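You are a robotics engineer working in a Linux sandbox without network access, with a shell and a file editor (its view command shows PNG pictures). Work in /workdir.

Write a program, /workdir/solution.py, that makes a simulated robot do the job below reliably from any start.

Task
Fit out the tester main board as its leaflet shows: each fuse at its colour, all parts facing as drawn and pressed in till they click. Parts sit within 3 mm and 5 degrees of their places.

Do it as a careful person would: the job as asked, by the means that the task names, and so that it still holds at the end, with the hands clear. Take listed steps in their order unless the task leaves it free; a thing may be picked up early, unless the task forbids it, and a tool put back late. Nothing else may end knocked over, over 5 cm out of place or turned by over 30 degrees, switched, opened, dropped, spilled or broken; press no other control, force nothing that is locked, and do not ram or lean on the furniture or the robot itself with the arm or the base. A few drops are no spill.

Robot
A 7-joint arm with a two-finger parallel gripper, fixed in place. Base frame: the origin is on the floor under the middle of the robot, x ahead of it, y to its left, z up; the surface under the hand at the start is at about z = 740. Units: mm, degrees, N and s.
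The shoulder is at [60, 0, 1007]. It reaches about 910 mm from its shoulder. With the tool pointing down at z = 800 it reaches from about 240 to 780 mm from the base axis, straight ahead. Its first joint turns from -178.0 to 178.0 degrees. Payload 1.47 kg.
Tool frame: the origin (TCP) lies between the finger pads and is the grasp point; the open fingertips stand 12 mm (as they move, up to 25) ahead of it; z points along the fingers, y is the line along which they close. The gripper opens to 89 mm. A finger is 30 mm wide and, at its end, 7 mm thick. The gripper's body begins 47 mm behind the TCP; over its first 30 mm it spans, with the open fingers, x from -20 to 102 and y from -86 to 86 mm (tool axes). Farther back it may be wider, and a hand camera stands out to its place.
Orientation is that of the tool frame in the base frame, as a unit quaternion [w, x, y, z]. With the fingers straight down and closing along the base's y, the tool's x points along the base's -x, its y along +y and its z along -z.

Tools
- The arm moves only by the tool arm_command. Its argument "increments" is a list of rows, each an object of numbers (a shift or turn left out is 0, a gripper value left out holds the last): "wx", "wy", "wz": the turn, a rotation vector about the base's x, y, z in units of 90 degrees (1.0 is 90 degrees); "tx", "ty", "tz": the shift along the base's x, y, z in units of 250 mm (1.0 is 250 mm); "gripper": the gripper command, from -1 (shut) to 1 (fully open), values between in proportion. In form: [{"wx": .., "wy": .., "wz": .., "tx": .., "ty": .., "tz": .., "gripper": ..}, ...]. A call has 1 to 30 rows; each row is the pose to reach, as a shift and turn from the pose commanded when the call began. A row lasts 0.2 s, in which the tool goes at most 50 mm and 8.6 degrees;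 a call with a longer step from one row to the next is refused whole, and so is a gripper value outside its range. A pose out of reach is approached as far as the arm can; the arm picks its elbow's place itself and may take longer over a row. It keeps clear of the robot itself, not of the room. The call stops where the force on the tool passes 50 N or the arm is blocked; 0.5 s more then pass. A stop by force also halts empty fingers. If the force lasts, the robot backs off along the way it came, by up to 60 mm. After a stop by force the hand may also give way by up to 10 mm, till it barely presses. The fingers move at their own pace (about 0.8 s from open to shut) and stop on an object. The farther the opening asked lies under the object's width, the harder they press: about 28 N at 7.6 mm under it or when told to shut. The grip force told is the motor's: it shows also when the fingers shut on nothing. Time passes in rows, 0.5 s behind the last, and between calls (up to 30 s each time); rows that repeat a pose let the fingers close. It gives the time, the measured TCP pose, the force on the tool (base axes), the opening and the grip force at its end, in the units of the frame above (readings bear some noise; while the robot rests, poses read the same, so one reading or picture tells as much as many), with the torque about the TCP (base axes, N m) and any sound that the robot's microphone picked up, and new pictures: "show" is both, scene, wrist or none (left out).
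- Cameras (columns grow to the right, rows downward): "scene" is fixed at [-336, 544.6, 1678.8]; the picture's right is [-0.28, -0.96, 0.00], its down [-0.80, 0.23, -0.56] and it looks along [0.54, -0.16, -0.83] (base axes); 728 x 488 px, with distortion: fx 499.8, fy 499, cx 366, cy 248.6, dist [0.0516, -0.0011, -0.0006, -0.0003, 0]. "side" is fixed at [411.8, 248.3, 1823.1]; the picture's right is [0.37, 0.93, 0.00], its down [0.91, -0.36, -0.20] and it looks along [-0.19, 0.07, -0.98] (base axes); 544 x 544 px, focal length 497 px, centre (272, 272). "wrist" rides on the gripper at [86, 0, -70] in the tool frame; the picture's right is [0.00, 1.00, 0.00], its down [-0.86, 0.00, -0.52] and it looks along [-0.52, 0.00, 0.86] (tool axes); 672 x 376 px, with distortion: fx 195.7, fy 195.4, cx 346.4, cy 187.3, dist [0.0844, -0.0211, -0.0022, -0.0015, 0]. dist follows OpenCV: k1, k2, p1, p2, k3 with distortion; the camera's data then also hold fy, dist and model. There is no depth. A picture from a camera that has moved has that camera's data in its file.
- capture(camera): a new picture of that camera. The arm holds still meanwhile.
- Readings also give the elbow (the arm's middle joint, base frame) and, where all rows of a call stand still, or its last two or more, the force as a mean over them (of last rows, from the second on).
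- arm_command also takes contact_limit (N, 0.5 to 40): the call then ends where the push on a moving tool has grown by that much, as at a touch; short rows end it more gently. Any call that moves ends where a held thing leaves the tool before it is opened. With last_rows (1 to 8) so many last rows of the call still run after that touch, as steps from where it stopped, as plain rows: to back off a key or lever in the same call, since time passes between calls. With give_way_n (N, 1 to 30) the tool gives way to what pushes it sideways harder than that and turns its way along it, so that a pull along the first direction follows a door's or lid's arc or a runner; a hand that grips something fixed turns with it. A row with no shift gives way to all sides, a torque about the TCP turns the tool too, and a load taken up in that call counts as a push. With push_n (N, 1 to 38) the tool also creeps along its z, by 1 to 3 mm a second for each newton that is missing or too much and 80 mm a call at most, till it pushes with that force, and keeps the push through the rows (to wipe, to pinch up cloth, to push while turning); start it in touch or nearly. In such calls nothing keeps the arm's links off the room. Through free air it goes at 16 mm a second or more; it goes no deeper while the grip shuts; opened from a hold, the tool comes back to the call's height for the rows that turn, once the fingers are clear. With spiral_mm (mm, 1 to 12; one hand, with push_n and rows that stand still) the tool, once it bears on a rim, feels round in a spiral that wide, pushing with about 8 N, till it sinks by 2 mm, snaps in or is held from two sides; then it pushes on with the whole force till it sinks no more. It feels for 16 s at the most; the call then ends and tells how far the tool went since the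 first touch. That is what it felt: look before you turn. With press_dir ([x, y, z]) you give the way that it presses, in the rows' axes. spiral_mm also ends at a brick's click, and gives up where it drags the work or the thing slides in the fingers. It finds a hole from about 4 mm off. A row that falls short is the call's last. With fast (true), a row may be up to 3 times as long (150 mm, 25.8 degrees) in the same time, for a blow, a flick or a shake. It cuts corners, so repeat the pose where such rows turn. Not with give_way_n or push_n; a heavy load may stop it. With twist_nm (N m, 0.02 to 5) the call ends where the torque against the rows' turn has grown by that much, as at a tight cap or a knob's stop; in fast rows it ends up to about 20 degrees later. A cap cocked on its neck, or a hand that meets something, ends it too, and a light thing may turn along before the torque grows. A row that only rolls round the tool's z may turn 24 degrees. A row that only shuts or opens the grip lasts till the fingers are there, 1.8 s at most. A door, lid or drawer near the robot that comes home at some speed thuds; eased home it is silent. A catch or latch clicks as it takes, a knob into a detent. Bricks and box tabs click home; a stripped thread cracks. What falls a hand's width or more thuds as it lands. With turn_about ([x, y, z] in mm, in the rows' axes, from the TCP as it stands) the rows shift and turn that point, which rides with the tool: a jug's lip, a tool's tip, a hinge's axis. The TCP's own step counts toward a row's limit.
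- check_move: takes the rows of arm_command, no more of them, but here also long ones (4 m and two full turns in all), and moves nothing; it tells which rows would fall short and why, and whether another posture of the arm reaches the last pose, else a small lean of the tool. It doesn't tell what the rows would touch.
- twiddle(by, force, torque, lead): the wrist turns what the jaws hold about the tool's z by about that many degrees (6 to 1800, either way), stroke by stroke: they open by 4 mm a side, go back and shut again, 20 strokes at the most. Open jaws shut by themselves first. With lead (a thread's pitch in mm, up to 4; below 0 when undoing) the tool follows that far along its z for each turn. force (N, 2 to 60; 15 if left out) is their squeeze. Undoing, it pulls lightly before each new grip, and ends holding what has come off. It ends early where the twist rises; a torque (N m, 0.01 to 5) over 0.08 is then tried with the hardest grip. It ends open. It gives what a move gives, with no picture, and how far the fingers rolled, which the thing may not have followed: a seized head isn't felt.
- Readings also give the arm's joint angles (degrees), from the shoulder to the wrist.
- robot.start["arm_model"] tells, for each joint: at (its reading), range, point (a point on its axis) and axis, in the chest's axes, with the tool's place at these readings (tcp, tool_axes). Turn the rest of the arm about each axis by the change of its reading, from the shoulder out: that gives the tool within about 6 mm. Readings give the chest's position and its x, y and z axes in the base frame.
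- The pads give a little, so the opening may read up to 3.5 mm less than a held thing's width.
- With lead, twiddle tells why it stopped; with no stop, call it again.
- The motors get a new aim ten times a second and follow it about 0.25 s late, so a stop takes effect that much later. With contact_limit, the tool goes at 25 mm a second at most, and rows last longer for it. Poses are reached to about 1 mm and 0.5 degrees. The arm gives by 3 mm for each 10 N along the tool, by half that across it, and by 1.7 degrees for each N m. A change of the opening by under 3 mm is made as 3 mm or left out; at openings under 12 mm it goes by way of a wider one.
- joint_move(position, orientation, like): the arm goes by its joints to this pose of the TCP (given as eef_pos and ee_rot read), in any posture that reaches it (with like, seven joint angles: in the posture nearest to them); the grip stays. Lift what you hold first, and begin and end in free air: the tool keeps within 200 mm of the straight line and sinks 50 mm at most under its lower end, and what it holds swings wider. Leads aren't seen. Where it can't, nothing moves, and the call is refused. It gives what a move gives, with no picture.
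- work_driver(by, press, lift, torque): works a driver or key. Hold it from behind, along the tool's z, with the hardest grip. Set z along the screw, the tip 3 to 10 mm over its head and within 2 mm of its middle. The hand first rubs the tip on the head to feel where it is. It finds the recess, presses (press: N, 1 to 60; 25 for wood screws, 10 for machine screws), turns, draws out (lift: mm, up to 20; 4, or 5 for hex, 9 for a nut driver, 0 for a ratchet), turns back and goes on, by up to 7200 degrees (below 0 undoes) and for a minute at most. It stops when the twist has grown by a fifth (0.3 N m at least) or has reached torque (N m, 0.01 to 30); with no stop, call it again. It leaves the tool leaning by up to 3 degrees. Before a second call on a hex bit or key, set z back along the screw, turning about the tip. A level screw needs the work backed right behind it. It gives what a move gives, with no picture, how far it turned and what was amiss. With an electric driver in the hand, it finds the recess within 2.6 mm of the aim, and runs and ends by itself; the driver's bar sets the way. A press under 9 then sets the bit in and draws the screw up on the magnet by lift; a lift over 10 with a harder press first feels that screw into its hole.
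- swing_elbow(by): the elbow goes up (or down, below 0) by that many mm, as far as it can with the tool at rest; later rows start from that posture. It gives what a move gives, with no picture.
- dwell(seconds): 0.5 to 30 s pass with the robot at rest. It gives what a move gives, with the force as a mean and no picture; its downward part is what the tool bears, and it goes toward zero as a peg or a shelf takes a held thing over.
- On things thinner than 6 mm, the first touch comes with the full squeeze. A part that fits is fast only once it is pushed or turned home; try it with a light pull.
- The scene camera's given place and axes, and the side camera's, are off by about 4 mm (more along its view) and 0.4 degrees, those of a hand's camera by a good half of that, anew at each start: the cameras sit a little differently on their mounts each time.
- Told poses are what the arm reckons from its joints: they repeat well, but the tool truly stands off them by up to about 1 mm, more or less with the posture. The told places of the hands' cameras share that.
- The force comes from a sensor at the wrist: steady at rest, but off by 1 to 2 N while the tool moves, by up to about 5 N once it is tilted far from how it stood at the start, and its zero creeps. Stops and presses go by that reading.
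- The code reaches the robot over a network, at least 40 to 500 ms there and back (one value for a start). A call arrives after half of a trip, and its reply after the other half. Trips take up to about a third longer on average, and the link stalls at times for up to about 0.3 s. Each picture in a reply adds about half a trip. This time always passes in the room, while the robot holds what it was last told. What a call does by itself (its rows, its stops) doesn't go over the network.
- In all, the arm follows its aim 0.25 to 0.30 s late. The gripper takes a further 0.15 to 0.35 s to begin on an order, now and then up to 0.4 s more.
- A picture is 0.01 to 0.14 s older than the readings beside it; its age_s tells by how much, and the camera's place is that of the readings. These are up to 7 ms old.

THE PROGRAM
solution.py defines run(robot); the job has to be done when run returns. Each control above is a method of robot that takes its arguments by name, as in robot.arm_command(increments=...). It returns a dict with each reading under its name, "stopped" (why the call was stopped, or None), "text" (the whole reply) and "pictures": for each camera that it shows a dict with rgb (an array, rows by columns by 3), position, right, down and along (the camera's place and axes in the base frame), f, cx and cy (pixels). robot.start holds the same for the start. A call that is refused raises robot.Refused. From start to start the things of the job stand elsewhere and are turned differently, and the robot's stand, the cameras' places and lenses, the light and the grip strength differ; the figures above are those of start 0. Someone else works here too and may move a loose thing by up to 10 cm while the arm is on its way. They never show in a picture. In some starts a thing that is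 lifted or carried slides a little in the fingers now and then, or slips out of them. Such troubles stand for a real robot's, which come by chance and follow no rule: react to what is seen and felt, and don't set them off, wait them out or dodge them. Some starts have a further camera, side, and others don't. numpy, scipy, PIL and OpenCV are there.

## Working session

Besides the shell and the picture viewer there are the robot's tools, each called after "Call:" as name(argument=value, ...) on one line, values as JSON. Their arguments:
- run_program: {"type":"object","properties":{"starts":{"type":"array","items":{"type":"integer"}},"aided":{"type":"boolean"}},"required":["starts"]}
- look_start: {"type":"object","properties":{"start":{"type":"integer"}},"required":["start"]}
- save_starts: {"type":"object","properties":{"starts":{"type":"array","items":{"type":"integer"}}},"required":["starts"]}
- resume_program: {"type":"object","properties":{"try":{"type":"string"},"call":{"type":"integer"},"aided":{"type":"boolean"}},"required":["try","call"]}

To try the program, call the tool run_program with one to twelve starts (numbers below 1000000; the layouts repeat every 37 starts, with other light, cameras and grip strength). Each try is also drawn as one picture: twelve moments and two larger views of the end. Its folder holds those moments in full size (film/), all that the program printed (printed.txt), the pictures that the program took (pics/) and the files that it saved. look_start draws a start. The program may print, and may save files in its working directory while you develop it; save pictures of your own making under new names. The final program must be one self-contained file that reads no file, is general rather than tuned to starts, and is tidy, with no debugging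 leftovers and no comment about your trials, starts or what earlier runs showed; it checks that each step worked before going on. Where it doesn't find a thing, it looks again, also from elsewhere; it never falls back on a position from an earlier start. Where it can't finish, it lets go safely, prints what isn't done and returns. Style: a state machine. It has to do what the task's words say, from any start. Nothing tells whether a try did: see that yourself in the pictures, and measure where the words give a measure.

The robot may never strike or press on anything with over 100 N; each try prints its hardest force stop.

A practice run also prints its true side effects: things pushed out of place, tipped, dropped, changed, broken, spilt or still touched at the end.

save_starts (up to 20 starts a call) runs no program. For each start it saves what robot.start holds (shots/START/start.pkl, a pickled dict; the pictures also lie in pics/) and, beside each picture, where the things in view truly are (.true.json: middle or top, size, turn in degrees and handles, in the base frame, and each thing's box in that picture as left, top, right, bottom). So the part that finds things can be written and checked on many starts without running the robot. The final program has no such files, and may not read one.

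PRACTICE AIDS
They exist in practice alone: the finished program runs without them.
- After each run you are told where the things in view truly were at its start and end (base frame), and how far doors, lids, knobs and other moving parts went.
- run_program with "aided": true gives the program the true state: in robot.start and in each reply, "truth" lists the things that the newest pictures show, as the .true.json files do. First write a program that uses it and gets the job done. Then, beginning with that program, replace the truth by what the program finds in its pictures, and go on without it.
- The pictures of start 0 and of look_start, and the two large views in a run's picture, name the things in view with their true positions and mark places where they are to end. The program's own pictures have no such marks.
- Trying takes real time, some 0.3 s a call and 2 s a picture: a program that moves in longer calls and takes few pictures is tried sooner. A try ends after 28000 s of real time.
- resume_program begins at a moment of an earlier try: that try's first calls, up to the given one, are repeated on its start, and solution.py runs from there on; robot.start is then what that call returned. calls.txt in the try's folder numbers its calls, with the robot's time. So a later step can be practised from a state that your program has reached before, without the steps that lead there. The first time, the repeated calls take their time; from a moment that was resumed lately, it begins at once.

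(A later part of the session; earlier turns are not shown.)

```bash
cd /workdir && cat src/34_parts.py
```

```text
# ---------------------------------------------------------------- finding the parts

FACES = turn([0 * X, 90 * X, -90 * X, 180 * X, 90 * Y, -90 * Y])
QUARTER_TURNS = (about(Z, np.arange(4) * 90)[:, None] @ FACES).reshape(-1, 3, 3)


class Fit:
    """A pose of a shape and how well it explains some pictures.

    `colours` and `edges` tell how well each match; `lead` is its score's lead over other ways to lie.
    """

    def __init__(self, shape, patches, T, moves, reaches=(3, 2, 2)):
        self.pose, self.edges = align_edges(shape, patches, T, moves, reaches)
        (evidence,), (self.area,) = evidence_for(shape, patches, self.pose[None], 1.2)
        self.colours = evidence / (self.area + 50)
        self.score, self.lead = evidence + 2.5 * self.edges * shape.typical_area, 0

    @property
    def quality(self):
        return self.colours + 2.5 * self.edges


def evidence_for(shape, patches, poses, step):
    """The evidence for poses, less a penalty for reaching into the fixtures, and the area shown."""
    score, area = np.sum([patch.match(shape, poses, step) for patch in patches], axis=0) / len(patches)
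    under = TABLE - 1 - shape.lowest(poses)
    inside = -2 - ground().gap(poses, shape.core, Relief.TIGHT)
    return score - 60 * np.maximum(np.maximum(under, inside), 0), area


def improve(shape, patches, poses, moves, step=2.5, rounds=6):
    return climb(lambda tries: evidence_for(shape, patches, tries, step)[0], poses, moves, shape.middle, rounds)


def distinct(poses, scores, count, angle):
    """The best poses that differ from one another."""
    chosen = []
    for i in np.argsort(-scores)[:600]:
        if len(chosen) < count and np.all((angle_between(poses[chosen], poses[i]) > angle)
                                          | (norm(poses[chosen, :3, 3] - poses[i, :3, 3], axis=1) > 9)):
            chosen.append(i)
    return poses[chosen]


def at_rest(shape, T):
    """The nearest pose in which the shape rests on a level top, and the moves that keep it so."""
    downs = shape.rests @ T[:3, :3].T
    T = nudged(T, np.r_[0, 0, 0, rotvec(swing(downs[downs[:, 2].argmin()], -Z))], shape.middle)
    gap = shape.lowest(T) - TABLE
    return (lifted(T, -gap), SLIDE) if gap < 5 else (T, LEVEL)


def judge(kind, patches, poses, trust=0):
    """The best fit near some poses: as they are, turned back to front, or laid to rest.

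    Fits that face as the first pose does have their score raised by `trust`.
    """
    shape, first = kind.shape, poses[0]
    if not kind.reversible:
        poses = np.concatenate([poses, poses @ HALF_TURN])
    poses = distinct(*improve(shape, patches, poses, 1.3 * FREE), 4, 15)
    fits = [Fit(shape, patches, T, FREE) for T in poses]
    for T, moves in [at_rest(shape, fit.pose) for fit in fits]:
        fits.append(Fit(shape, patches, improve(shape, patches, T[None], moves)[0][0], moves))
        fits[-1].score *= 1.03
    for fit in fits:
        fit.score += trust * (kind.turned(fit.pose, first) < 60)
    best = max(fits, key=lambda fit: fit.score)
    best.lead = best.score - max([0] + [fit.score for fit in fits if kind.turned(fit.pose, best.pose) > 30])
    return best


def search(kind, patches, point):
    """The best fit of a kind of part near a point, however it may lie; None if nothing comes close."""
    shape, rng = kind.shape, np.random.default_rng(1)
    body = shape.corners[0].mean(0)
    level = (about(Z, np.arange(0, 360, 12))[:, None] @ FACES).reshape(-1, 3, 3)
    R = np.concatenate([np.tile(level, (6, 1, 1)), Rotation.random(2000, random_state=1).as_matrix()])
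    poses = pose(R, point + rng.normal(size=(len(R), 3)) * 3.5 - R @ body)
    poses = distinct(poses, evidence_for(shape, patches[:4], poses, 4.5)[0], 40, 25)
    poses, scores = improve(shape, patches[:4], poses, 4 * FREE, 4.5, 7)
    if scores.max() < 200:
        return None
    rolled = poses[scores.argmax()] @ pose(QUARTER_TURNS, shape.middle - QUARTER_TURNS @ shape.middle)
    poses = np.concatenate([distinct(poses, scores, 8, 25), rolled])
    return judge(kind, patches, distinct(*improve(shape, patches, poses, 2.5 * FREE, 3.5), 4, 25))


def fit_in_hand(kind, view, bodies, expected, tool):
    """The fit of a held part where it is expected, unless it is clearly back to front or has slid.

    One view tells little along its line of sight, so a part is taken to slide along the fingers only.
    """
    shape, (_, y, z) = kind.shape, tool[:3, :3].T
    middle = apply(expected, shape.middle[None])[0]
    patches = [view.patch(middle, 42, 2).against(bodies)]
    across = np.c_[[np.cross(y, unit(middle - view.eye)), 0.2 * y], np.zeros((2, 3))]
    along_pads = np.c_[[0.2 * y, z, 0 * y], np.outer((0, 0, 3), y)]
    still, reversed_fit = (Fit(shape, patches, T, across) for T in (expected, expected @ HALF_TURN))
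    seeds = distinct(*improve(shape, patches, np.array([expected] * 4), 3 * along_pads, 2.5, 8), 2, 8)
    rivals = [(reversed_fit, 0.3)]
    for fit in (Fit(shape, patches, T, along_pads) for T in seeds):
        straight = (fit.pose - expected)[:3, 3] @ z > 2.5 and angle_between(fit.pose, expected) < 4
        rivals.append((fit, 0.45 if straight else 0.93))
    better = [fit for fit, lead in rivals if fit.score > still.score + lead * shape.typical_area]
    return max([still] + better, key=lambda fit: fit.score)


def can_lie_at(point):
    """Whether a part can have its middle at a point; those drawn on the leaflet seem to lie in or behind it."""
    x, y, _ = apply(inv(LEAFLET_POSE), point[None])[0]
    free = Relief([(SURROUNDINGS, np.eye(4))]).gap(pose(p=point * (1, 1, 0)), TABLE * Z[None], Relief.TIGHT) >= 0
    return free and (abs(x) > 195 or y < -3)


class Part:
    """A part on the bench: where it lies, the views taken since it got there, its seat once it is in."""

    def __init__(self, kind, fit, views):
        self.kind, self.shape, self.fit, self.pose, self.views = kind, kind.shape, fit, fit.pose, list(views)
        self.seat, self.examined, self.pressed = None, False, False
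        self.moves, self.places, self.failed_grasps = 0, [], []

    @property
    def doubtful(self):
        return not self.examined and (self.fit.lead < 250 or self.fit.quality < 1.3 * self.kind.believable)

    @property
    def middle(self):
        return apply(self.pose, self.shape.middle[None])[0]


class Scene:
    """What is known to stand on the bench."""

    def __init__(self):
        self.foams, self.foam_homes = [(shape, pose(p=place)) for shape, place in FOAMS], None
        self.parts, self.gone = [], []

    def bodies(self, *without):
        return FIXTURES + self.foams + [(part.shape, part.pose) for part in self.parts if part not in without]

    def loose(self):
        return [part for part in self.parts if part.seat is None]

    def free_seats(self, kind):
        return [seat for seat in kind.seats if not any(part.seat is seat for part in self.parts)]

    def open_seats(self, part):
        """The free seats for a part on which no other part lies."""
        others = Relief([(other.shape, other.pose) for other in self.loose() if other is not part])
        return [seat for seat in self.free_seats(part.kind) if others.gap(seat, part.shape.skin(4.5)[0], Relief.SNUG) > 0]

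    def missing(self, kind):
        return len(kind.seats) - sum(part.kind is kind for part in self.parts)

    def wedge(self, part):
        """For a fuse with a blade stuck in a foam beside its pockets, the move that takes that foam home."""
        for (shape, T), home, pockets in zip(self.foams, self.foam_homes, POCKETS):
            ends = apply(inv(T) @ part.pose, BLADE_ENDS)
            in_foam = ((ends > shape.bounds[0]) & (ends < shape.bounds[1] + Z)).all(1)
            in_pocket = (abs(ends[:, None, :2] - pockets[:, :2]) < pockets[:, 2:] / 2 + 2.5).all(2).any(1)
            if part.kind in FUSES and part.pose[2, 2] > 0.85 and (in_foam & ~in_pocket).sum() > 1:
                return home @ inv(T)

    def stray_pink(self, view):
        """How many pixels of a view are pink where no foam that lies on the table can show."""
        foams = [(shape, slide_to_fit([view], shape, T, 7) if view.spots(T[:3, 3])[1] else T) for shape, T in self.foams]
        pink = PAINT["pink"]
        stray = (colour_table().argmax(1)[colour_numbers(view.rgb)] == pink) & (view.draw(foams)[1] != pink)
        return cv2.erode(np.uint8(stray & (view.blind == 0)), np.ones((5, 5), np.uint8)).sum()

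    def seat_under(self, part):
        """The free seat in which a part stands, if any."""
        for seat in self.free_seats(part.kind):
            if norm((part.pose - seat)[:3, 3] * (2, 2, 1)) < 6.5 and part.kind.turned(part.pose, seat) < 12:
                return seat

    def drop(self, part):
        """Forgets where a part is."""
        self.parts.remove(part)
        self.gone.append(part)

    def recall(self, part):
        """Gives a part that has been found anew the history of the nearest one of its kind that was lost."""
        lost = [old for old in self.gone if old.kind is part.kind]
        if lost:
            old = min(lost, key=lambda old: norm(old.middle - part.middle))
            part.moves, part.places, part.failed_grasps = old.moves, old.places, old.failed_grasps
            part.pressed = old.pressed
            self.gone.remove(old)

    def patches(self, views, point, without=None):
        """Cut-outs round a point from the nearest views that show it, each from another side."""
        chosen = []
        for view in nearest_views(views, point, 12):
            if len(chosen) < 6 and all(unit(view.eye - point) @ unit(other.eye - point) < 0.99 for other in chosen):
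                chosen.append(view)
        return [view.patch(point, 42, 1.5).against(self.bodies(without)) for view in chosen]

    def refit(self, part, toppled=False):
        """Fits a part to its views anew, if it may have toppled also in all other ways to lie."""
        patches = self.patches(part.views, part.middle, part)
        if patches:
            part.fit = judge(part.kind, patches, part.pose[None], 300 * (part.moves > 0))
            rival = toppled and search(part.kind, patches, part.middle)
            if rival and rival.score > part.fit.score + 100:
                part.fit = rival
            part.pose = part.fit.pose

    def votes(self, views, points, paints):
        """How far the views agree that each point has each paint, where nothing known has it."""
        total, count = np.zeros((len(points), len(paints))), np.ones((len(points), 1))
        for view in views:
            spot, shown = view.spots(points)
            if shown.any():
                depth, gain = view.evidence(self.bodies(), paints)
                gain = cv2.GaussianBlur(np.maximum(gain, 0), (0, 0), 2).reshape(gain.shape)
                shown &= view.local(points)[:, 2] < depth[spot]
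                weight = (shown * (200 / norm(points - view.eye, axis=1)) ** 2)[:, None]
                total, count = total + weight * np.sqrt(gain[spot] / 3), count + weight
        return total / count

    def wanted(self, kind):
        """Whether parts of a kind are missing, not counting those that fit badly."""
        sure = [part for part in self.parts if part.kind is kind and part.fit.quality > 1.4 * kind.believable]
        return self.missing(kind) > 0 or len(sure) < len(kind.seats)

    def discover(self, views, low=(-400, -195), high=(405, 215)):
        """Adds the missing parts that the views show between two corners of the bench."""
        kinds, known = [kind for kind in KINDS if self.missing(kind) > 0], len(self.parts)
        paints = sorted({kind.paint for kind in KINDS})
        points = grid(np.arange(low[0], high[0], 5), np.arange(low[1], high[1], 5), np.arange(TABLE + 4, 46, 5))
        votes, searches = self.votes(views, points, paints), 0
        while searches < 50:
            votes[:, [not any(self.wanted(kind) for kind in kinds if kind.paint == paint) for paint in paints]] = 0
            i, j = np.unravel_index(votes.argmax(), votes.shape)
            if votes[i, j] < 0.27:
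                break
            likely = [kind for kind in kinds if votes[i, paints.index(kind.paint)] > 0.6 * votes[i, j]]
            votes[norm(points - points[i], axis=1) < 16, j] = 0
            patches = self.patches(views, points[i])
            if not patches or np.median([patch.central(paints[j]) for patch in patches]) < 0.5:
                continue
            searches += 1
            fits = [(search(kind, patches, points[i]), kind) for kind in likely]
            fit, kind = max(fits, key=lambda found: found[0].score if found[0] else 0)
            if fit and fit.quality > kind.believable:
                part = Part(kind, fit, views)
                if can_lie_at(part.middle):
                    self.parts.append(part)
                near = abs(apply(inv(fit.pose), points) - kind.shape.middle) - kind.shape.size / 2
                votes[near.max(1) < 4] = 0
                votes[near.max(1) < 14, j] *= 0.6
        for part in self.parts[known:]:
            self.refit(part)
        for part in sorted(self.parts[known:], key=lambda part: part.fit.quality):
            if self.missing(part.kind) < 0 or part.fit.quality < part.kind.believable:
                self.parts.remove(part)
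        for part in self.parts[known:]:
            self.recall(part)

    def start_over(self, views):
        """Finds the foams anew, and all loose parts but those that show where they were put."""
        self.foams = [(shape, slide_to_fit(views, shape, T, 14)) for shape, T in self.foams]
        self.foam_homes = self.foam_homes or [T for _, T in self.foams]
        for part in self.loose():
            if not (part.moves and self.shows(part, views)):
                self.drop(part)
        self.discover(views)

    def revise(self, views, point):
        """Refits or drops the loose things near a point, and finds those that have come there."""
        for i, (shape, T) in enumerate(self.foams):
            if len(views) > 1 and (abs(apply(inv(T), point[None])) < shape.size / 2)[0, :2].all():
                self.foams[i] = shape, slide_to_fit(views, shape, T, 7)
        for part in self.loose():
            if norm((part.middle - point)[:2]) < 60 and len(self.patches(views, part.middle, part)) > 1:
                part.views = views + [view for view in part.views if self.shows(part, views)]
                self.refit(part, norm((part.middle - point)[:2]) < 25)
                if part.fit.quality < 1.3 * part.kind.believable:
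                    self.drop(part)
        known = len(self.parts)
        self.discover(views, np.maximum(point[:2] - 130, (-400, -195)), np.minimum(point[:2] + 130, (405, 215)))
        for part in self.parts[known:] + [part for part in self.parts if norm((part.middle - point)[:2]) < 30]:
            part.examined = norm((part.middle - point)[:2]) < 60

    def shows(self, part, views):
        """Whether some views show a part just where it is thought to be."""
        patches = self.patches(views, part.middle, part)
        fit = patches and Fit(part.shape, patches, part.pose, FREE)
        return bool(fit) and fit.quality > 1.2 * part.kind.believable and norm((fit.pose - part.pose)[:3, 3]) < 2

    def confirm(self, part, view):
        """Whether one view shows a part about where it is thought to be; if so, corrects its place."""
        patches = self.patches([view], part.middle, part)
        if not patches:
            return False
        slid = improve(part.shape, patches, part.pose[None], 2 * SLIDE)[0][0]
        fits = [Fit(part.shape, patches, T, SLIDE) for T in (part.pose, slid)]
        fit = fits[int(fits[1].score > 1.1 * fits[0].score)]
        if fit.quality > part.kind.believable:
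            part.pose, part.views = fit.pose, part.views + [view]
        return fit.quality > part.kind.believable

    def put(self, part, T):
        """Notes that a part has been moved; it then comes first in the list."""
        part.places.append(part.pose)
        part.pose, part.views, part.failed_grasps, part.examined, part.pressed = T, [], [], True, False
        self.parts.insert(0, self.parts.pop(self.parts.index(part)))

    def in_seat(self, part, views):
        """Whether some views show a part right down in its seat and facing as it should."""
        patches = self.patches(views, part.middle, part)
        if not patches:
            return True
        fit, *rivals = (Fit(part.shape, patches, T, FREE) for T in (part.pose, part.pose @ HALF_TURN, lifted(part.pose, 4)))
        best = max([fit] + [rival for rival in rivals if rival.score > 1.1 * fit.score], key=lambda fit: fit.score)
        return (best.quality > 0.6 * part.kind.believable and norm((best.pose - part.seat)[:3, 3]) < 2.6
                and part.kind.turned(best.pose, part.seat) < 8)
```

```bash
cd /workdir/dev && export OMP_NUM_THREADS=1 OPENBLAS_NUM_THREADS=1 && python3 rp.py f 047_start112 62 63 64 67 71 72 73 74 75 76 2>&1 | tail -3
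```

```text
(no output)
```

View /tmp/a.png

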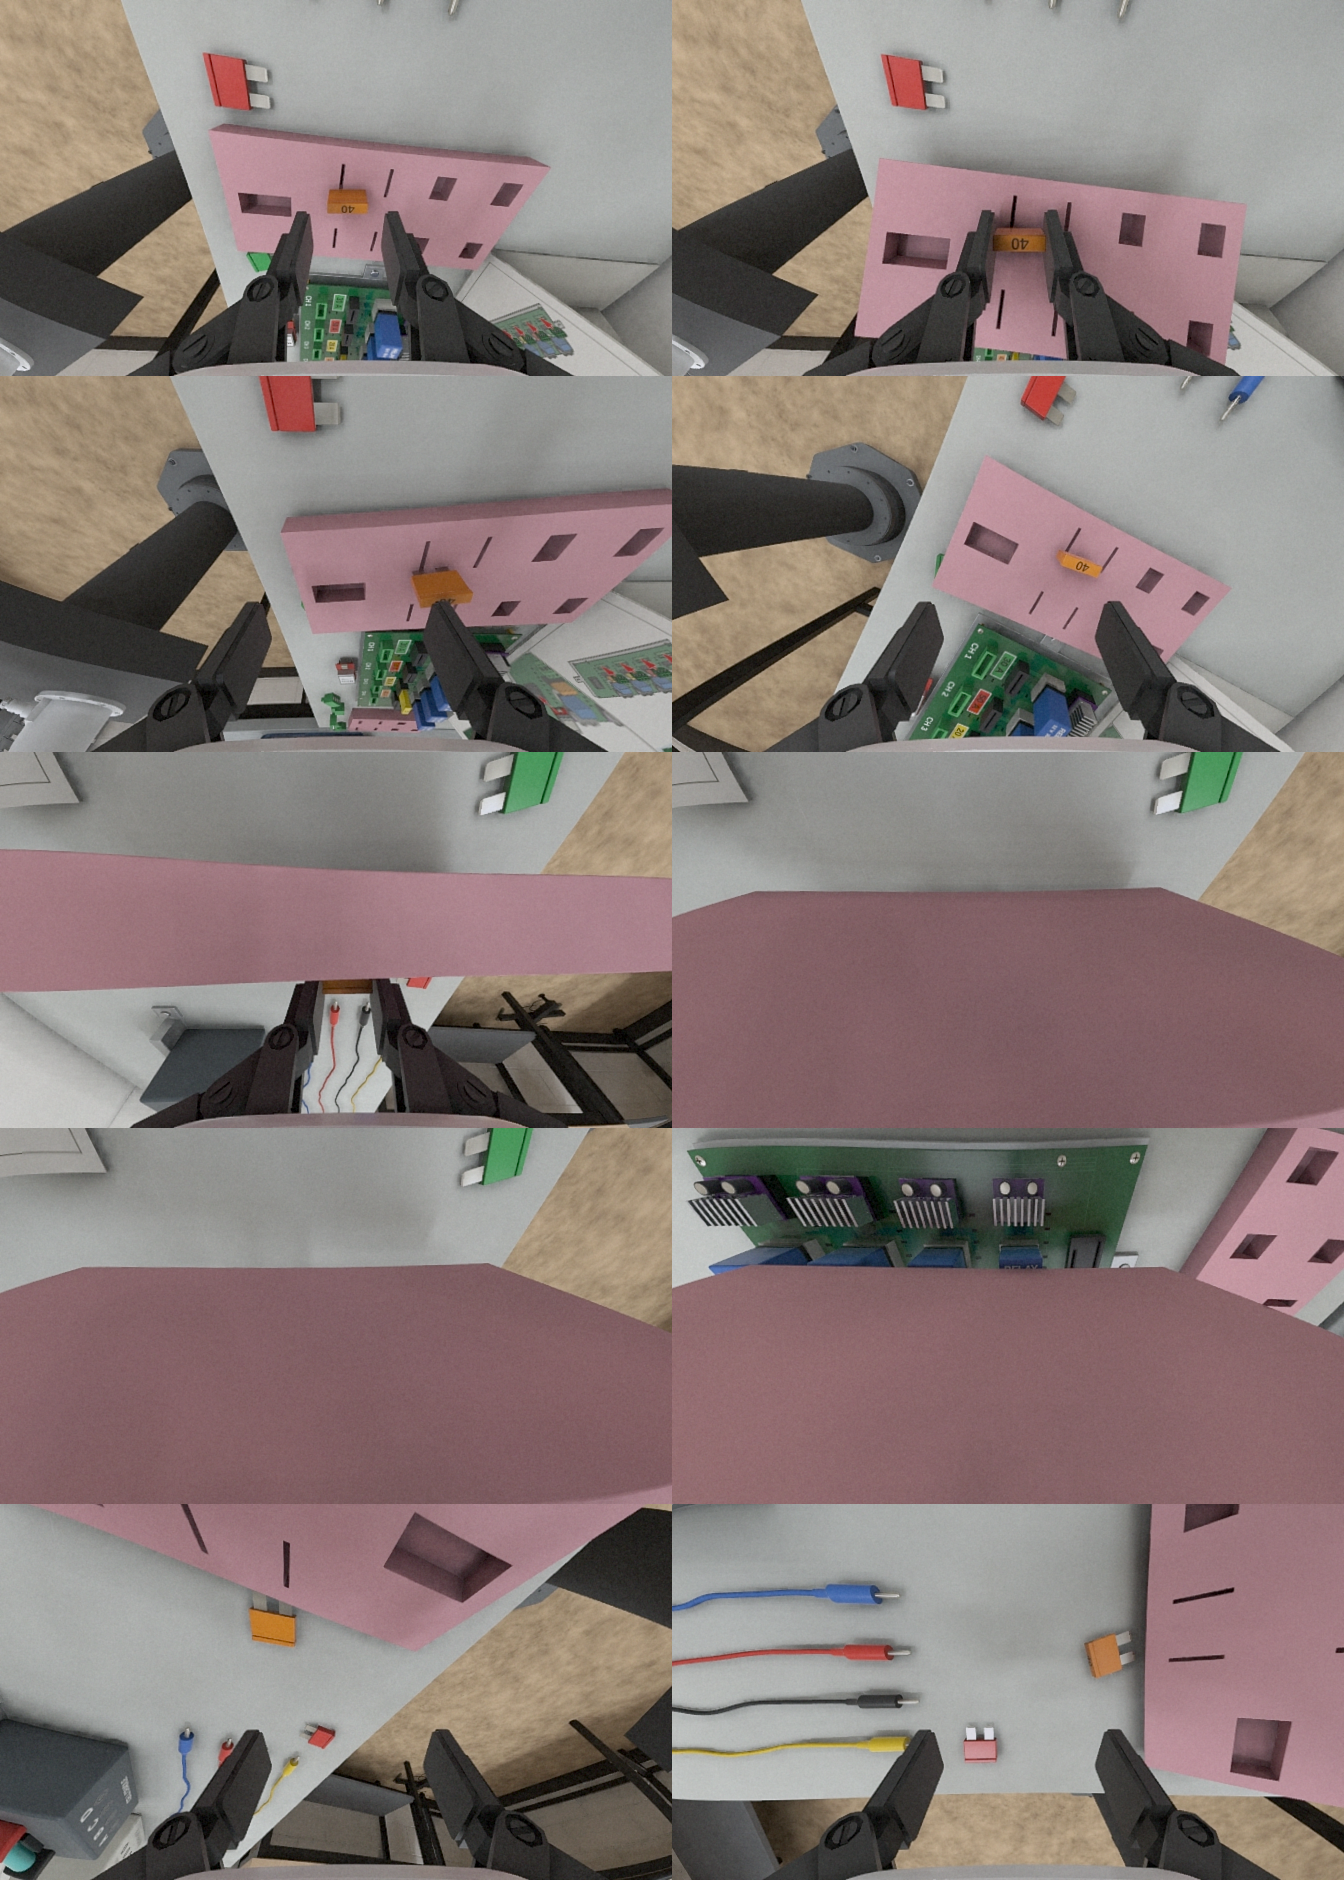

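```bash
cd /workdir && for s in 134 125 124; do echo "=== $s"; python3 dev/lg.py 047_start$s -s | cut -c1-200 | head -70; done
```

```text
=== 134
===== 047_start134
SURVEY 23 parts 17 cpu26 missing [] mount [-0.7,1,-0.9,-0.1,0.1,-0.1]
[127s] PLAN load module [86,-67,10] up[-0.7,0.2,0.6] y h9 +14 -36>15 s0.8 IN 60 cpu1 q 1.82 l 52
  EXAMINE [86,-67,10.5] [24, 25, 26] cpu4 dropped []
    [5.7,-5.7,1.4,-36,-29.1,-0.9] load module [88,-69,14.3] [-0.1,-0,1] q 2.82 l 945
[172s] PLAN load module [88,-69,14] up[-0.1,-0.0,1.0] x h15 +14 7>8 s4.2 IN -108 cpu1 q 2.82 l 945
  TROUBLE the part slipped out of the fingers [-45,23,136] w 0.00 the held thing left the tool; the commanded pose is now the measured one [55,29,-0,92,-0,52,20]
  EXAMINE [-45,23,0] [28, 29, 30] cpu3 dropped []
    new load module [-25.3,-31,15.3] [-1,0,-0.1] q 3.38 l 926
[215s] PLAN load module [381,-54,0] up[-0.0,-0.0,1.0] x h15 +14 7>8 s4.2 IN -108 cpu2 q 1.86 l 987
  EXAMINE [381,-54,0] [31, 32, 33] cpu4 dropped []
    [-0.1,0.1,0,0,0,-0.2] terminal block [322,-51,-6.8] [-0,1,0] q 3.83 l 643
    [0,0.2,0,0,-0,0.5] load module [381,-54,0] [-0,0,1] q 2.00 l 906
(1 fine)
[294s] PLAN load module [128,-148,0] up[-0.0,-0.0,1.0] x h15 +14 7>8 s3.3 IN -52 cpu1 q 1.87 l 873
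  EXAMINE [128,-148,0] [36, 37, 38] cpu4 dropped []
    [0.2,-0.3,0,-0,-0,-0.1] load module [128,-148,0] [-0,-0,1] q 2.29 l 1141
(1 fine)
[370s] PLAN load module [31,-144,0] up[-0.0,-0.0,1.0] x h10 +14 -22>-23 s2.6 IN 4 cpu1 q 1.87 l 1196
  EXAMINE [31,-144,0] [41, 42, 43] cpu4 dropped []
    [0.1,-0.1,-0,-0,0,0] load module [31,-145,0] [-0,-0,1] q 2.24 l 1426
[388s] PLAN load module [31,-145,0] up[-0.0,-0.0,1.0] x h10 +14 -22>-23 s2.6 IN 4 cpu1 q 2.24 l 1426
  inhand 45 [-0.4,0.3,-0.3,0,0,0] c -0.05 e 0.28 a 869 w 30.00 [0.7,0.5,0.8,0.8]
  TROUBLE the load module does not show in the fingers [4.7,44,93] w 30.00  [29,30,23,107,-30,24,-153]
  replan BACK
  EXAMINE [31,-145,0] [46, 47, 48] cpu1 dropped []
    [-2.3,0.2,-0,0,0,0.3] load module [28.5,-144,0] [0,-0,1] q 2.70 l 1782
  EXAMINE [4,58,8.5] [49, 50, 51] cpu0 dropped []
[468s] PLAN load module [28,-144,0] up[0.0,-0.0,1.0] x h10 +14 -22>-23 s2.6 IN 4 cpu1
  confirm 52 False [0,0,0] q [1.4,1.5] a 857
  EXAMINE [28.5,-144,0] [53, 54, 55] cpu2 dropped []
    [0,0.1,0,-0,-0,0.2] load module [28.5,-144,0] [-0,0,1] q 2.76 l 1796
[496s] PLAN load module [29,-144,0] up[-0.0,0.0,1.0] x h10 +14 -23>-23 s2.6 IN 4 cpu1
  confirm 56 False [0,0,0] q [1.4,1.4] a 857
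  inhand 57 [0.8,-0.4,0.7,0,0,0] c -0.15 e 0.41 a 900 w 30.00 [0.9,0.9,0.9,0.8]
  TROUBLE the load module does not show in the fingers [4.8,44,93] w 30.00  [28,30,23,107,-30,25,-154]
  replan BACK
  EXAMINE [28.5,-144,0] [58, 59, 60] cpu2 dropped []
    [-1.8,1.1,0,0,-0,-0.3] load module [26.7,-143,0] [-0,0,1] q 2.73 l 1916
  EXAMINE [4,58,8.5] [61, 62, 63] cpu1 dropped []
SURVEY 23 parts 17 cpu20 missing [] mount [-0.7,1,-0.9,-0.1,0.1,-0.1]
[699s] PLAN load module [27,-143,0] up[-0.0,0.0,1.0] x h10 +14 -23>-23 s2.6 IN 4 cpu1
  inhand 88 [0.1,0.5,0.1,0,0,0] c -0.02 e 0.38 a 899 w 30.00 [0.9,0.5,0.8,0.8]
  push False 13 from [-0.1,0.5,9.2] to [-0.5,0.9,6.5,-0,0.2,-0.4] 10s Fmax [0.9,-4.3,15.1]
  SPIRAL False  from [-0.5,0.9,6.5] to [0.8,-4.2,3.3,1.5,0.6,0.2] 17s Fmax
  push False 30 from [0.8,-4.2,3.3] to [0.3,-4.6,-4.7,1.5,0.5,0.5] 15s Fmax [0.5,-0.5,28.1]
  PRESS True 32 from [-0.6,-0.7,7.8] to [-0.7,3,1.1,0,0,0] 15s Fmax [0.4,-1.2,17.4]
(10 fine)
[1206s] PLAN relay [-311,165,-3] up[-0.0,1.0,-0.0] SKEW x h18 +14 30>30 s-6.9 park[-12,-130]up[0,1,0] cpu3 q 3.89 l 148
  EXAMINE [-311,165,-3.2] [109, 110] cpu1 dropped []
    [0,0.2,0,0,0,-0.1] relay [-311,165,-3.2] [-0,1,-0] q 3.75 l 174
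[1218s] PLAN relay [-311,165,-3] up[-0.0,1.0,-0.0] SKEW x h18 +14 30>30 s-6.9 park[-12,-130]up[0,1,0] cpu2 q 3.75 l 174
  PUT_ASIDE
  PUT_ASIDE done 0.00
  EXAMINE [-25,-130,-3.2] [112, 113, 114] cpu1 dropped []
    [1.5,-0.8,0,0,-0,1.1] relay [-23.5,-131,-3.2] [-0,1,-0] q 4.15 l 859
(5 fine)
[1456s] PLAN orange fuse [40,-130,-11] up[0.0,1.0,0.1] x h7 +14 42>-45 s-3.8 IN 60 cpu1
  swing False [15,27,45,104,136,-32,39] [44,-7,1,149,89,20,-112] []
  swing False [54,6,-3,128,150,-5,-71] [44,-7,1,149,89,20,-112] []
  swing False [15,27,45,104,136,-32,39] [44,-7,1,149,89,20,-112] []
[1489s] PLAN orange fuse [155,-125,-11] up[0.0,1.0,0.1] x h7 +14 49>-37 s-2.5 IN 60 cpu1
  swing False [81,21,-51,119,-110,-21,-68] [68,16,-15,119,-50,55,-83] []
  swing False [81,21,-51,119,-110,-21,-68] [68,16,-15,119,-50,55,-83] []
(1 fine)
[1594s] PLAN green fuse [-167,-74,-9] up[0.0,1.0,0.2] z h0 +0 0>0 s-8.5 DRAG park[-171,-75]up[0,1,0] cpu1 q 3.15 l 2295
  confirm 131 True [0.1,-0.6,3.1] q [3.1,3.2] a 797
  EXAMINE [-168,-73,-9.1] [132, 133, 134] cpu2 dropped []
    [0.4,5.6,0.2,169,-24.8,22.8] green fuse [-168,-71,-9.7] [-0,-1,0.1] q 3.70 l 861
(4 fine)
=== 125
===== 047_start125
SURVEY 23 parts 17 cpu48 missing [] mount [-1.2,1.9,-6.3,-0.4,-0,-0.1]
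(1 fine)
[173s] PLAN load module [164,-138,0] up[0.0,-0.0,1.0] x h14 +14 -15>-15 s3.4 IN -108 cpu1 q 1.54 l 724
  EXAMINE [164,-138,0] [26, 27, 28] cpu7 dropped [('load module', [164.0, -138.0, -1.0], (1.8))]
    [-0.7,0.3,0.6,0.9,0.7,-0.6] load module [218,-139,0.6] [0,0,1] q 1.99 l 1028
    new load module [163,-138,0] [0,-0,1] q 1.85 l 787
[188s] PLAN load module [286,127,0] up[0.0,-0.0,1.0] x h14 +14 15>15 s4.0 IN -108 cpu0 q 1.87 l 997
  EXAMINE [286,127,0] [29, 30, 31] cpu5 dropped [('load module', [286.0, 127.0, 0.0], (1.7))]
    new load module [286,127,0] [-0,0,1] q 1.68 l 1118
(1 fine)
[265s] PLAN load module [320,-140,0] up[0.0,-0.0,1.0] x h14 +14 -15>-15 s2.8 IN -52 cpu1 q 1.65 l 982
  EXAMINE [320,-140,0] [34, 35, 36] cpu3 dropped []
    [-0.3,-0.4,0,0,0,-0.5] load module [320,-140,0] [0,-0,1] q 2.06 l 1218
[280s] PLAN load module [320,-140,0] up[0.0,-0.0,1.0] x h14 +14 -15>-15 s2.8 IN -52 cpu1 q 2.06 l 1218
  confirm 37 False [0,0,0] q [-1.7,-1.3] a 813
  EXAMINE [320,-140,0] [38, 39, 40] cpu8 dropped [('load module', [318.0, -132.0, 0.0], (-0.6))]
    new load module [297,-120,0] [0,-0,1] q 2.40 l 989
[309s] PLAN load module [163,-138,0] up[0.0,-0.0,1.0] x h14 +14 -15>-15 s2.6 IN -52 cpu1 q 1.85 l 787
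  confirm 41 True [0.5,-0.3,4.4] q [1.5,1.5] a 814
  inhand 42 [0.4,-0.7,0.4,0,-0,0] c 0.12 e 0.30 a 854 w 29.90 [0.8,0.1,0.9,0.8]
  TROUBLE the load module does not show in the fingers [-52,50,87] w 29.90  [-14,-3,24,148,-4,20,-166]
  replan BACK
  EXAMINE [164,-139,0] [43, 44, 45] cpu1 dropped []
    [0.6,-0.4,0.7,0.2,0.8,-1.2] load module [164,-139,0.7] [0,0,1] q 2.01 l 1096
  EXAMINE [-52,58,8.5] [46, 47, 48] cpu1 dropped []
[386s] PLAN load module [164,-139,1] up[0.0,0.0,1.0] x h14 +14 -15>-15 s2.7 IN -52 cpu1
  inhand 50 [0.2,0.7,0.2,0,-0,-0] c 0.15 e 0.31 a 890 w 29.90 [0.9,0.1,0.9]
[430s] PLAN load module [286,127,0] up[-0.0,0.0,1.0] x h11 +14 8>8 s3.7 IN 4 cpu0 q 1.68 l 1118
  push False 13 from [0.1,-0.1,7.6] to [-0.1,-0,6.8,-0.1,0,-0] 6s Fmax [-0.1,-4.3,13.9]
  SPIRAL False  from [-0.1,-0,6.8] to [-1.1,-0.9,3.5,0.3,0,-0.2] 17s Fmax
(3 fine)
[607s] PLAN relay [-350,-121,-3] up[-0.0,1.0,-0.0] x h17 +14 -30>60 s0.9 park[-355,-120]up[0,0,1] cpu2 q 3.69 l 190
  EXAMINE [-350,-121,-3.2] [59, 60, 61] cpu4 dropped []
    [-0.1,0.1,-0,-0,0,-0.8] relay [-350,-120,-3.2] [-0,1,-0] q 3.80 l 241
(5 fine)
[806s] PLAN relay [-241,114,-3] up[0.0,1.0,-0.0] x h0 +0 0>0 s-7.8 DRAG park[-284,143]up[0,1,0] cpu1 q 3.74 l 258
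  EXAMINE [-251,124,-3.5] [73, 74, 75] cpu1 dropped []
    [1.5,-1,0.3,-0.2,0.1,1] relay [-250,123,-3.2] [0,1,-0] q 3.66 l 607
(3 fine)
[938s] PLAN red fuse [-287,-15,10] up[0.0,0.0,1.0] x h12 +14 1>0 s3.7 IN -52 cpu2 q 3.26 l 1501
  push False 6 from [0.5,0,14.3] to [0.4,-0.1,11.1,0.1,0.1,-0.1] 5s Fmax [0.7,-2.8,7.8]
  push False 6 from [-0.1,0.7,14.2] to [-0.4,2.5,11.9,0.1,0.1,-0.2] 5s Fmax [0.2,-1.7,8.6]
[993s] PLAN green fuse [-223,-52,10] up[-0.0,0.0,1.0] x h12 +14 0>0 s3.7 IN -108 cpu1 q 3.18 l 1638
  push False 6 from [0.2,-0.4,14.5] to [-0.8,-0.6,10.5,-0.3,0,0.4] 5s Fmax [0.6,-2.9,7.3]
  push False 6 from [-0.8,1.3,14.5] to [-1,0.9,12,-0,0,0.4] 5s Fmax [-0.1,-3.7,10.7]
(1 fine)
[1073s] PLAN orange fuse [-355,20,-11] up[0.0,-1.0,0.1] x h7 +14 57>-30 s-4.7 IN 60 cpu1
  push False 6 from [0,0.2,13.8] to [-0.4,-0.5,11.8,-0.1,0.1,-0.2] 4s Fmax [-1.2,-3,7.3]
  push False 6 from [0.1,0.5,14.2] to [-0.1,0.3,12.4,-0.1,0.1,-0.2] 4s Fmax [-0.2,-3.4,7.2]
(2 fine)
[1188s] PLAN yellow fuse [-360,130,-11] up[0.0,1.0,0.1] x h8 +8 57>-30 s-6.9 IN 4 cpu2
  swing False [49,-29,-45,149,-25,55,-157] [50,22,-4,117,-96,36,129] []
  push False 6 from [0.1,-0.5,13.6] to [0.3,-0.9,12.3,0.2,-0.2,-0.2] 4s Fmax [0.2,-4.8,11.5]
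  push False 6 from [0.1,1.1,13.6] to [-0.1,2.7,13,0.2,-0.2,0.3] 4s Fmax [-0,-2,9.9]
  push False 6 from [-0.4,-0.9,14.4] to [-0.5,-1.1,10.4,0.2,-0.2,0.3] 4s Fmax [-0.7,-3.2,6.8]
  push False 6 from [0.4,2.5,14.5] to [0.4,3.3,13.1,0.2,-0.2,0.2] 4s Fmax [0.2,-2,10.4]
(4 fine)
[1407s] PLAN terminal block [373,-75,-7] up[0.0,1.0,-0.0] SKEW x h13 +14 0>0 s-6.3 park[330,136]up[0,1,0] cpu4 q 3.80 l 658
  PUT_ASIDE
  PUT_ASIDE done 0.00
  EXAMINE [330,130,-6.8] [105, 106, 107] cpu1 dropped []
    [0.5,0.8,-0,-0,0,0.3] terminal block [331,131,-6.8] [0,1,0] q 3.93 l 941
(1 fine)
[1498s] PLAN terminal block [162,83,-7] up[-0.0,1.0,-0.0] z h0 +0 -20>-20 s-7.7 DRAG park[192,77]up[0,1,0] cpu2 q 3.60 l 468
  EXAMINE [192,83,-6.6] [111, 112, 113] cpu1 dropped []
    [-11.6,1.7,-0.2,-0.1,-0.1,-2.2] terminal block [181,84,-6.8] [-0,1,0] q 3.41 l 846
(2 fine)
[1595s] PLAN terminal block [265,-135,0] up[0.0,0.0,1.0] y h18 +14 -8>-8 s3.9 IN 4 cpu1
  inhand 119 [0.3,0.4,0.3,0,0,0] c 0.50 e 0.18 a 538 w 15.10 [0.8,0.8,0.9,1.1]
=== 124
===== 047_start124
(1 fine)
SURVEY 23 parts 17 cpu27 missing [] mount [-0.1,1.5,1,-0.1,0.1,-0.2]
[121s] PLAN relay [-24,-5,20] up[-0.0,0.0,1.0] x h18 +14 0>0 s2.7 park[-345,-45]up[0,0,1] cpu2 q 3.76 l 40
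  EXAMINE [-24,-5,20.4] [24, 25, 26] cpu3 dropped []
    [0.3,0.4,0.3,0,0,-0.5] relay [-23.7,-4.6,20.7] [-0,0,1] q 3.81 l 43
(2 fine)
[229s] PLAN load module [270,165,2] up[-0.2,-0.1,1.0] y h12 +14 -9>0 s2.7 IN -108 cpu2 q 2.13 l 950
  confirm 31 True [0.7,2.1,-5] q [1.8,2.1] a 752
(1 fine)
[327s] PLAN load module [157,-154,0] up[-0.0,-0.0,1.0] x h14 +14 -15>-15 s2.5 IN 4 cpu1 q 3.05 l 1177
  push False 13 from [0.2,0.1,8.1] to [-0.7,-0.1,6,0.1,-0.1,-0] 7s Fmax [1.4,-3.8,12]
  SPIRAL False  from [-0.7,-0.1,6] to [0.6,-2.4,3.4,3.1,0.8,-0.2] 8s Fmax   it sank and bears again, or is h
(1 fine)
[406s] PLAN load module [355,-5,0] up[0.0,0.0,1.0] x h15 +14 8>8 s3.2 IN 60 cpu0
  push False 13 from [0.8,0.6,8.5] to [0.7,1.2,7.7,0.4,0,0.3] 7s Fmax [-1,-4.9,16.3]
  SPIRAL False  from [0.7,1.2,7.7] to [-1.3,-2,3.8,2.1,-0,1.1] 17s Fmax   it sank and bears again, or is h
(1 fine)
[514s] PLAN relay [-67,-145,-4] up[-0.0,1.0,-0.0] x h10 +14 -38>52 s-0.7 park[-345,-55]up[0,0,1] cpu2 q 4.26 l 487
  EXAMINE [-345,-55,6.8] [45, 46, 47] cpu1 dropped []
    [-0.6,0.7,0,0,-0,0.6] relay [-346,-54,6.8] [0,0,1] q 4.39 l 381
(7 fine)
[835s] PLAN green fuse [-240,-125,10] up[0.0,0.0,1.0] x h12 +14 1>0 s3.6 IN -108 cpu1 q 3.60 l 1592
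  push False 6 from [0.8,0.1,13.9] to [0.5,0,11,0,-0,0.1] 6s Fmax [1.4,-2.7,7.4]
  push False 6 from [-0.2,0.8,13.9] to [0,0.6,11.7,-0.1,-0.1,0.1] 6s Fmax [1.9,-3.7,9.3]
[894s] PLAN red fuse [-335,35,-8] up[0.0,-1.0,0.1] x h8 +14 3>4 s-2.4 park[-345,-46]up[0,-1,0] cpu1 q 3.76 l 2490
  ease left 6.88 [-0.3,0.1,6.9] F [-0.4,0,0.5] stop 5
  EXAMINE [-345,-50,-10.5] [66, 67, 68] cpu1 dropped []
    [-0.5,-0,-0,0,-0,-1.3] red fuse [-346,-50,-10.5] [0,-1,0.1] q 3.84 l 3341
(1 fine)
[972s] PLAN red fuse [-346,-50,-11] up[0.0,-1.0,0.1] x h7 +14 57>-30 s-3.7 IN -52 cpu1
  swing False [56,-20,-36,146,-15,51,-148] [76,12,-5,131,-82,52,134] []
  push False 6 from [0.4,-0,14.2] to [-0.7,0.6,11.3,-0.2,0.1,0.1] 6s Fmax [-0.8,-3.7,10.2]
  push False 6 from [0,1.6,14.4] to [-0.1,1.5,11.9,-0.2,0.1,0.1] 6s Fmax [1.4,-4.5,11.2]
(2 fine)
[1120s] PLAN terminal block [-335,-125,0] up[0.0,0.0,1.0] x h16 +14 -8>-8 s4.1 IN -108 cpu1
  push False 13 from [0,0.2,10.1] to [0,-0.1,6.9,0,0.1,-0] 7s Fmax [2,-3.5,14.3]
  SPIRAL False  from [0,-0.1,6.9] to [0.4,-1.2,1.3,0.1,0.4,-0.1] 3s Fmax   it sank and bears again, or is h
(1 fine)
[1201s] PLAN terminal block [275,-130,0] up[0.0,0.0,1.0] x h16 +14 0>0 s4.1 IN -52 cpu1
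  push False 13 from [-0.5,1.1,10.1] to [-0.3,0.9,7.7,0.2,0.2,-0.4] 7s Fmax [1.5,-4.1,14]
  SPIRAL False  from [-0.3,0.9,7.7] to [-0.2,-0.4,1.9,0,0.2,-0.3] 3s Fmax   it sank and bears again, or is h
(5 fine)
[1420s] PLAN controller [-63,-108,-2] up[1.0,-0.0,-0.1] y h6 +14 -7>70 s-5.9 park[-335,-109]up[0,0,1] cpu1 q 3.74 l 678
  ease left 1.79 [0.1,0.1,1.8] F [-0.5,0.3,1.3] stop 5
[1453s] PLAN controller [-335,-110,-5] up[0.0,-0.0,1.0] x h13 +14 0>0 s3.9 IN 113 cpu0
  confirm 95 True [2.2,6.1,-4.9] q [1.1,2.8] a 1204
  EXAMINE [-333,-104,-4.7] [96, 97, 98] cpu3 dropped []
    [0.1,0.1,0,0,-0,-0.8] controller [-333,-104,-4.7] [0,-0,1] q 2.96 l 2312
[1476s] PLAN controller [-333,-104,-5] up[0.0,-0.0,1.0] x h13 +14 0>0 s4.0 IN 113 cpu0
  push False 13 from [0.7,-0.1,9.4] to [-0.2,0.4,6.3,-0.1,-0.2,-0] 7s Fmax [-0.7,-4.5,13]
  SPIRAL False  from [-0.2,0.4,6.3] to [-0.1,-1.4,6,1,0.5,0.5] 7s Fmax   it sank and bears again, or is h
  push False 13 from [-0.3,0.2,9.5] to [-0.1,0.3,5.9,0.2,-0.1,-0.1] 8s Fmax [-0.6,-3.8,16.3]
  SPIRAL False  from [-0.1,0.3,5.9] to [0.5,-1.1,5.3,0.8,0.6,0.2] 7s Fmax   it sank and bears again, or is h
  seat False load module [0.7,1.1,0.2,2.4,-2.4,-0.9] q 1.44 rev 0.64 up 1.17 2.56
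  EXAMINE [-108,58,15.5] [107, 108, 109] cpu1 dropped []
    [-0.1,0.6,0.6,1.4,-3.4,-0.9] load module [-109,58,16.1] [0.1,0,1] q 2.51 l 1234
  PRESS False 32 from [0.7,0,7.6] to [2.3,-0.3,0.4,0,0,0] 18s Fmax [1.7,-4.3,32]
END 1663.40 pictures 114 cpu 94.97 troubles 0
```

```bash
cd /workdir && python3 dev/lg.py 047_start125 -s | cut -c1-200 | tail -32; cd dev; export OMP_NUM_THREADS=1 OPENBLAS_NUM_THREADS=1; python3 rp.py h 047_start134 45 57 && cp /tmp/a.png /tmp/a1.png;  python3 rp.py h 047_start125 42 119 && python3 -c "
from PIL import Image
a=Image.open('/tmp/a1.png');b=Image.open('/tmp/a.png');c=Image.new('RGB',(max(a.width,b.width),a.height+b.height));c.paste(a,(0,0));c.paste(b,(0,a.height));c.save('/tmp/a.png')"
```

```text
  push False 6 from [0.4,2.5,14.5] to [0.4,3.3,13.1,0.2,-0.2,0.2] 4s Fmax [0.2,-2,10.4]
(4 fine)
[1407s] PLAN terminal block [373,-75,-7] up[0.0,1.0,-0.0] SKEW x h13 +14 0>0 s-6.3 park[330,136]up[0,1,0] cpu4 q 3.80 l 658
  PUT_ASIDE
  PUT_ASIDE done 0.00
  EXAMINE [330,130,-6.8] [105, 106, 107] cpu1 dropped []
    [0.5,0.8,-0,-0,0,0.3] terminal block [331,131,-6.8] [0,1,0] q 3.93 l 941
(1 fine)
[1498s] PLAN terminal block [162,83,-7] up[-0.0,1.0,-0.0] z h0 +0 -20>-20 s-7.7 DRAG park[192,77]up[0,1,0] cpu2 q 3.60 l 468
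  EXAMINE [192,83,-6.6] [111, 112, 113] cpu1 dropped []
    [-11.6,1.7,-0.2,-0.1,-0.1,-2.2] terminal block [181,84,-6.8] [-0,1,0] q 3.41 l 846
(2 fine)
[1595s] PLAN terminal block [265,-135,0] up[0.0,0.0,1.0] y h18 +14 -8>-8 s3.9 IN 4 cpu1
  inhand 119 [0.3,0.4,0.3,0,0,0] c 0.50 e 0.18 a 538 w 15.10 [0.8,0.8,0.9,1.1]
  TROUBLE the terminal block does not show in the fingers [1.2,-57,89] w 15.10  [8,-16,-1,156,-12,42,-74]
  replan BACK
  EXAMINE [265,-136,-0.1] [120, 121, 122] cpu1 dropped []
    [-0.1,-1.7,0,0,-0,0] terminal block [265,-137,-0.1] [-0,-0,1] q 3.85 l 661
  EXAMINE [4,-58,10.7] [123, 124, 125] cpu0 dropped []
[1656s] PLAN terminal block [265,-137,0] up[-0.0,-0.0,1.0] y h18 +14 -7>-8 s3.9 IN 4 cpu1
  inhand 127 [-0,0.3,-0,0,0,0] c 0.51 e 0.19 a 538 w 15.10 [0.9,0.8,0.9,1.1]
  TROUBLE the terminal block does not show in the fingers [1.3,-58,90] w 15.10  [8,-17,-1,156,-11,42,-75]
  replan BACK
  EXAMINE [265,-137,-0.1] [128, 129, 130] cpu1 dropped []
    [0.7,-0.4,-0,-0,0,0.6] terminal block [266,-138,-0.1] [-0,-0,1] q 3.84 l 661
  EXAMINE [4,-58,10.7] [131, 132, 133] cpu0 dropped []
(1 fine)
[1761s] PLAN controller [-131,-159,-5] up[-0.0,-0.0,1.0] y h8 +14 -15>-15 s1.3 IN 113 cpu1 q 1.98 l 1146
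  EXAMINE [-131,-159,-4.7] [136, 137, 138] cpu2 dropped []
    [-0.5,0.4,0,0,0,-0.1] controller [-132,-158,-4.7] [-0,0,1] q 2.12 l 1837
(1 fine)
END 1856.10 pictures 145 cpu 161.43 troubles 3
```

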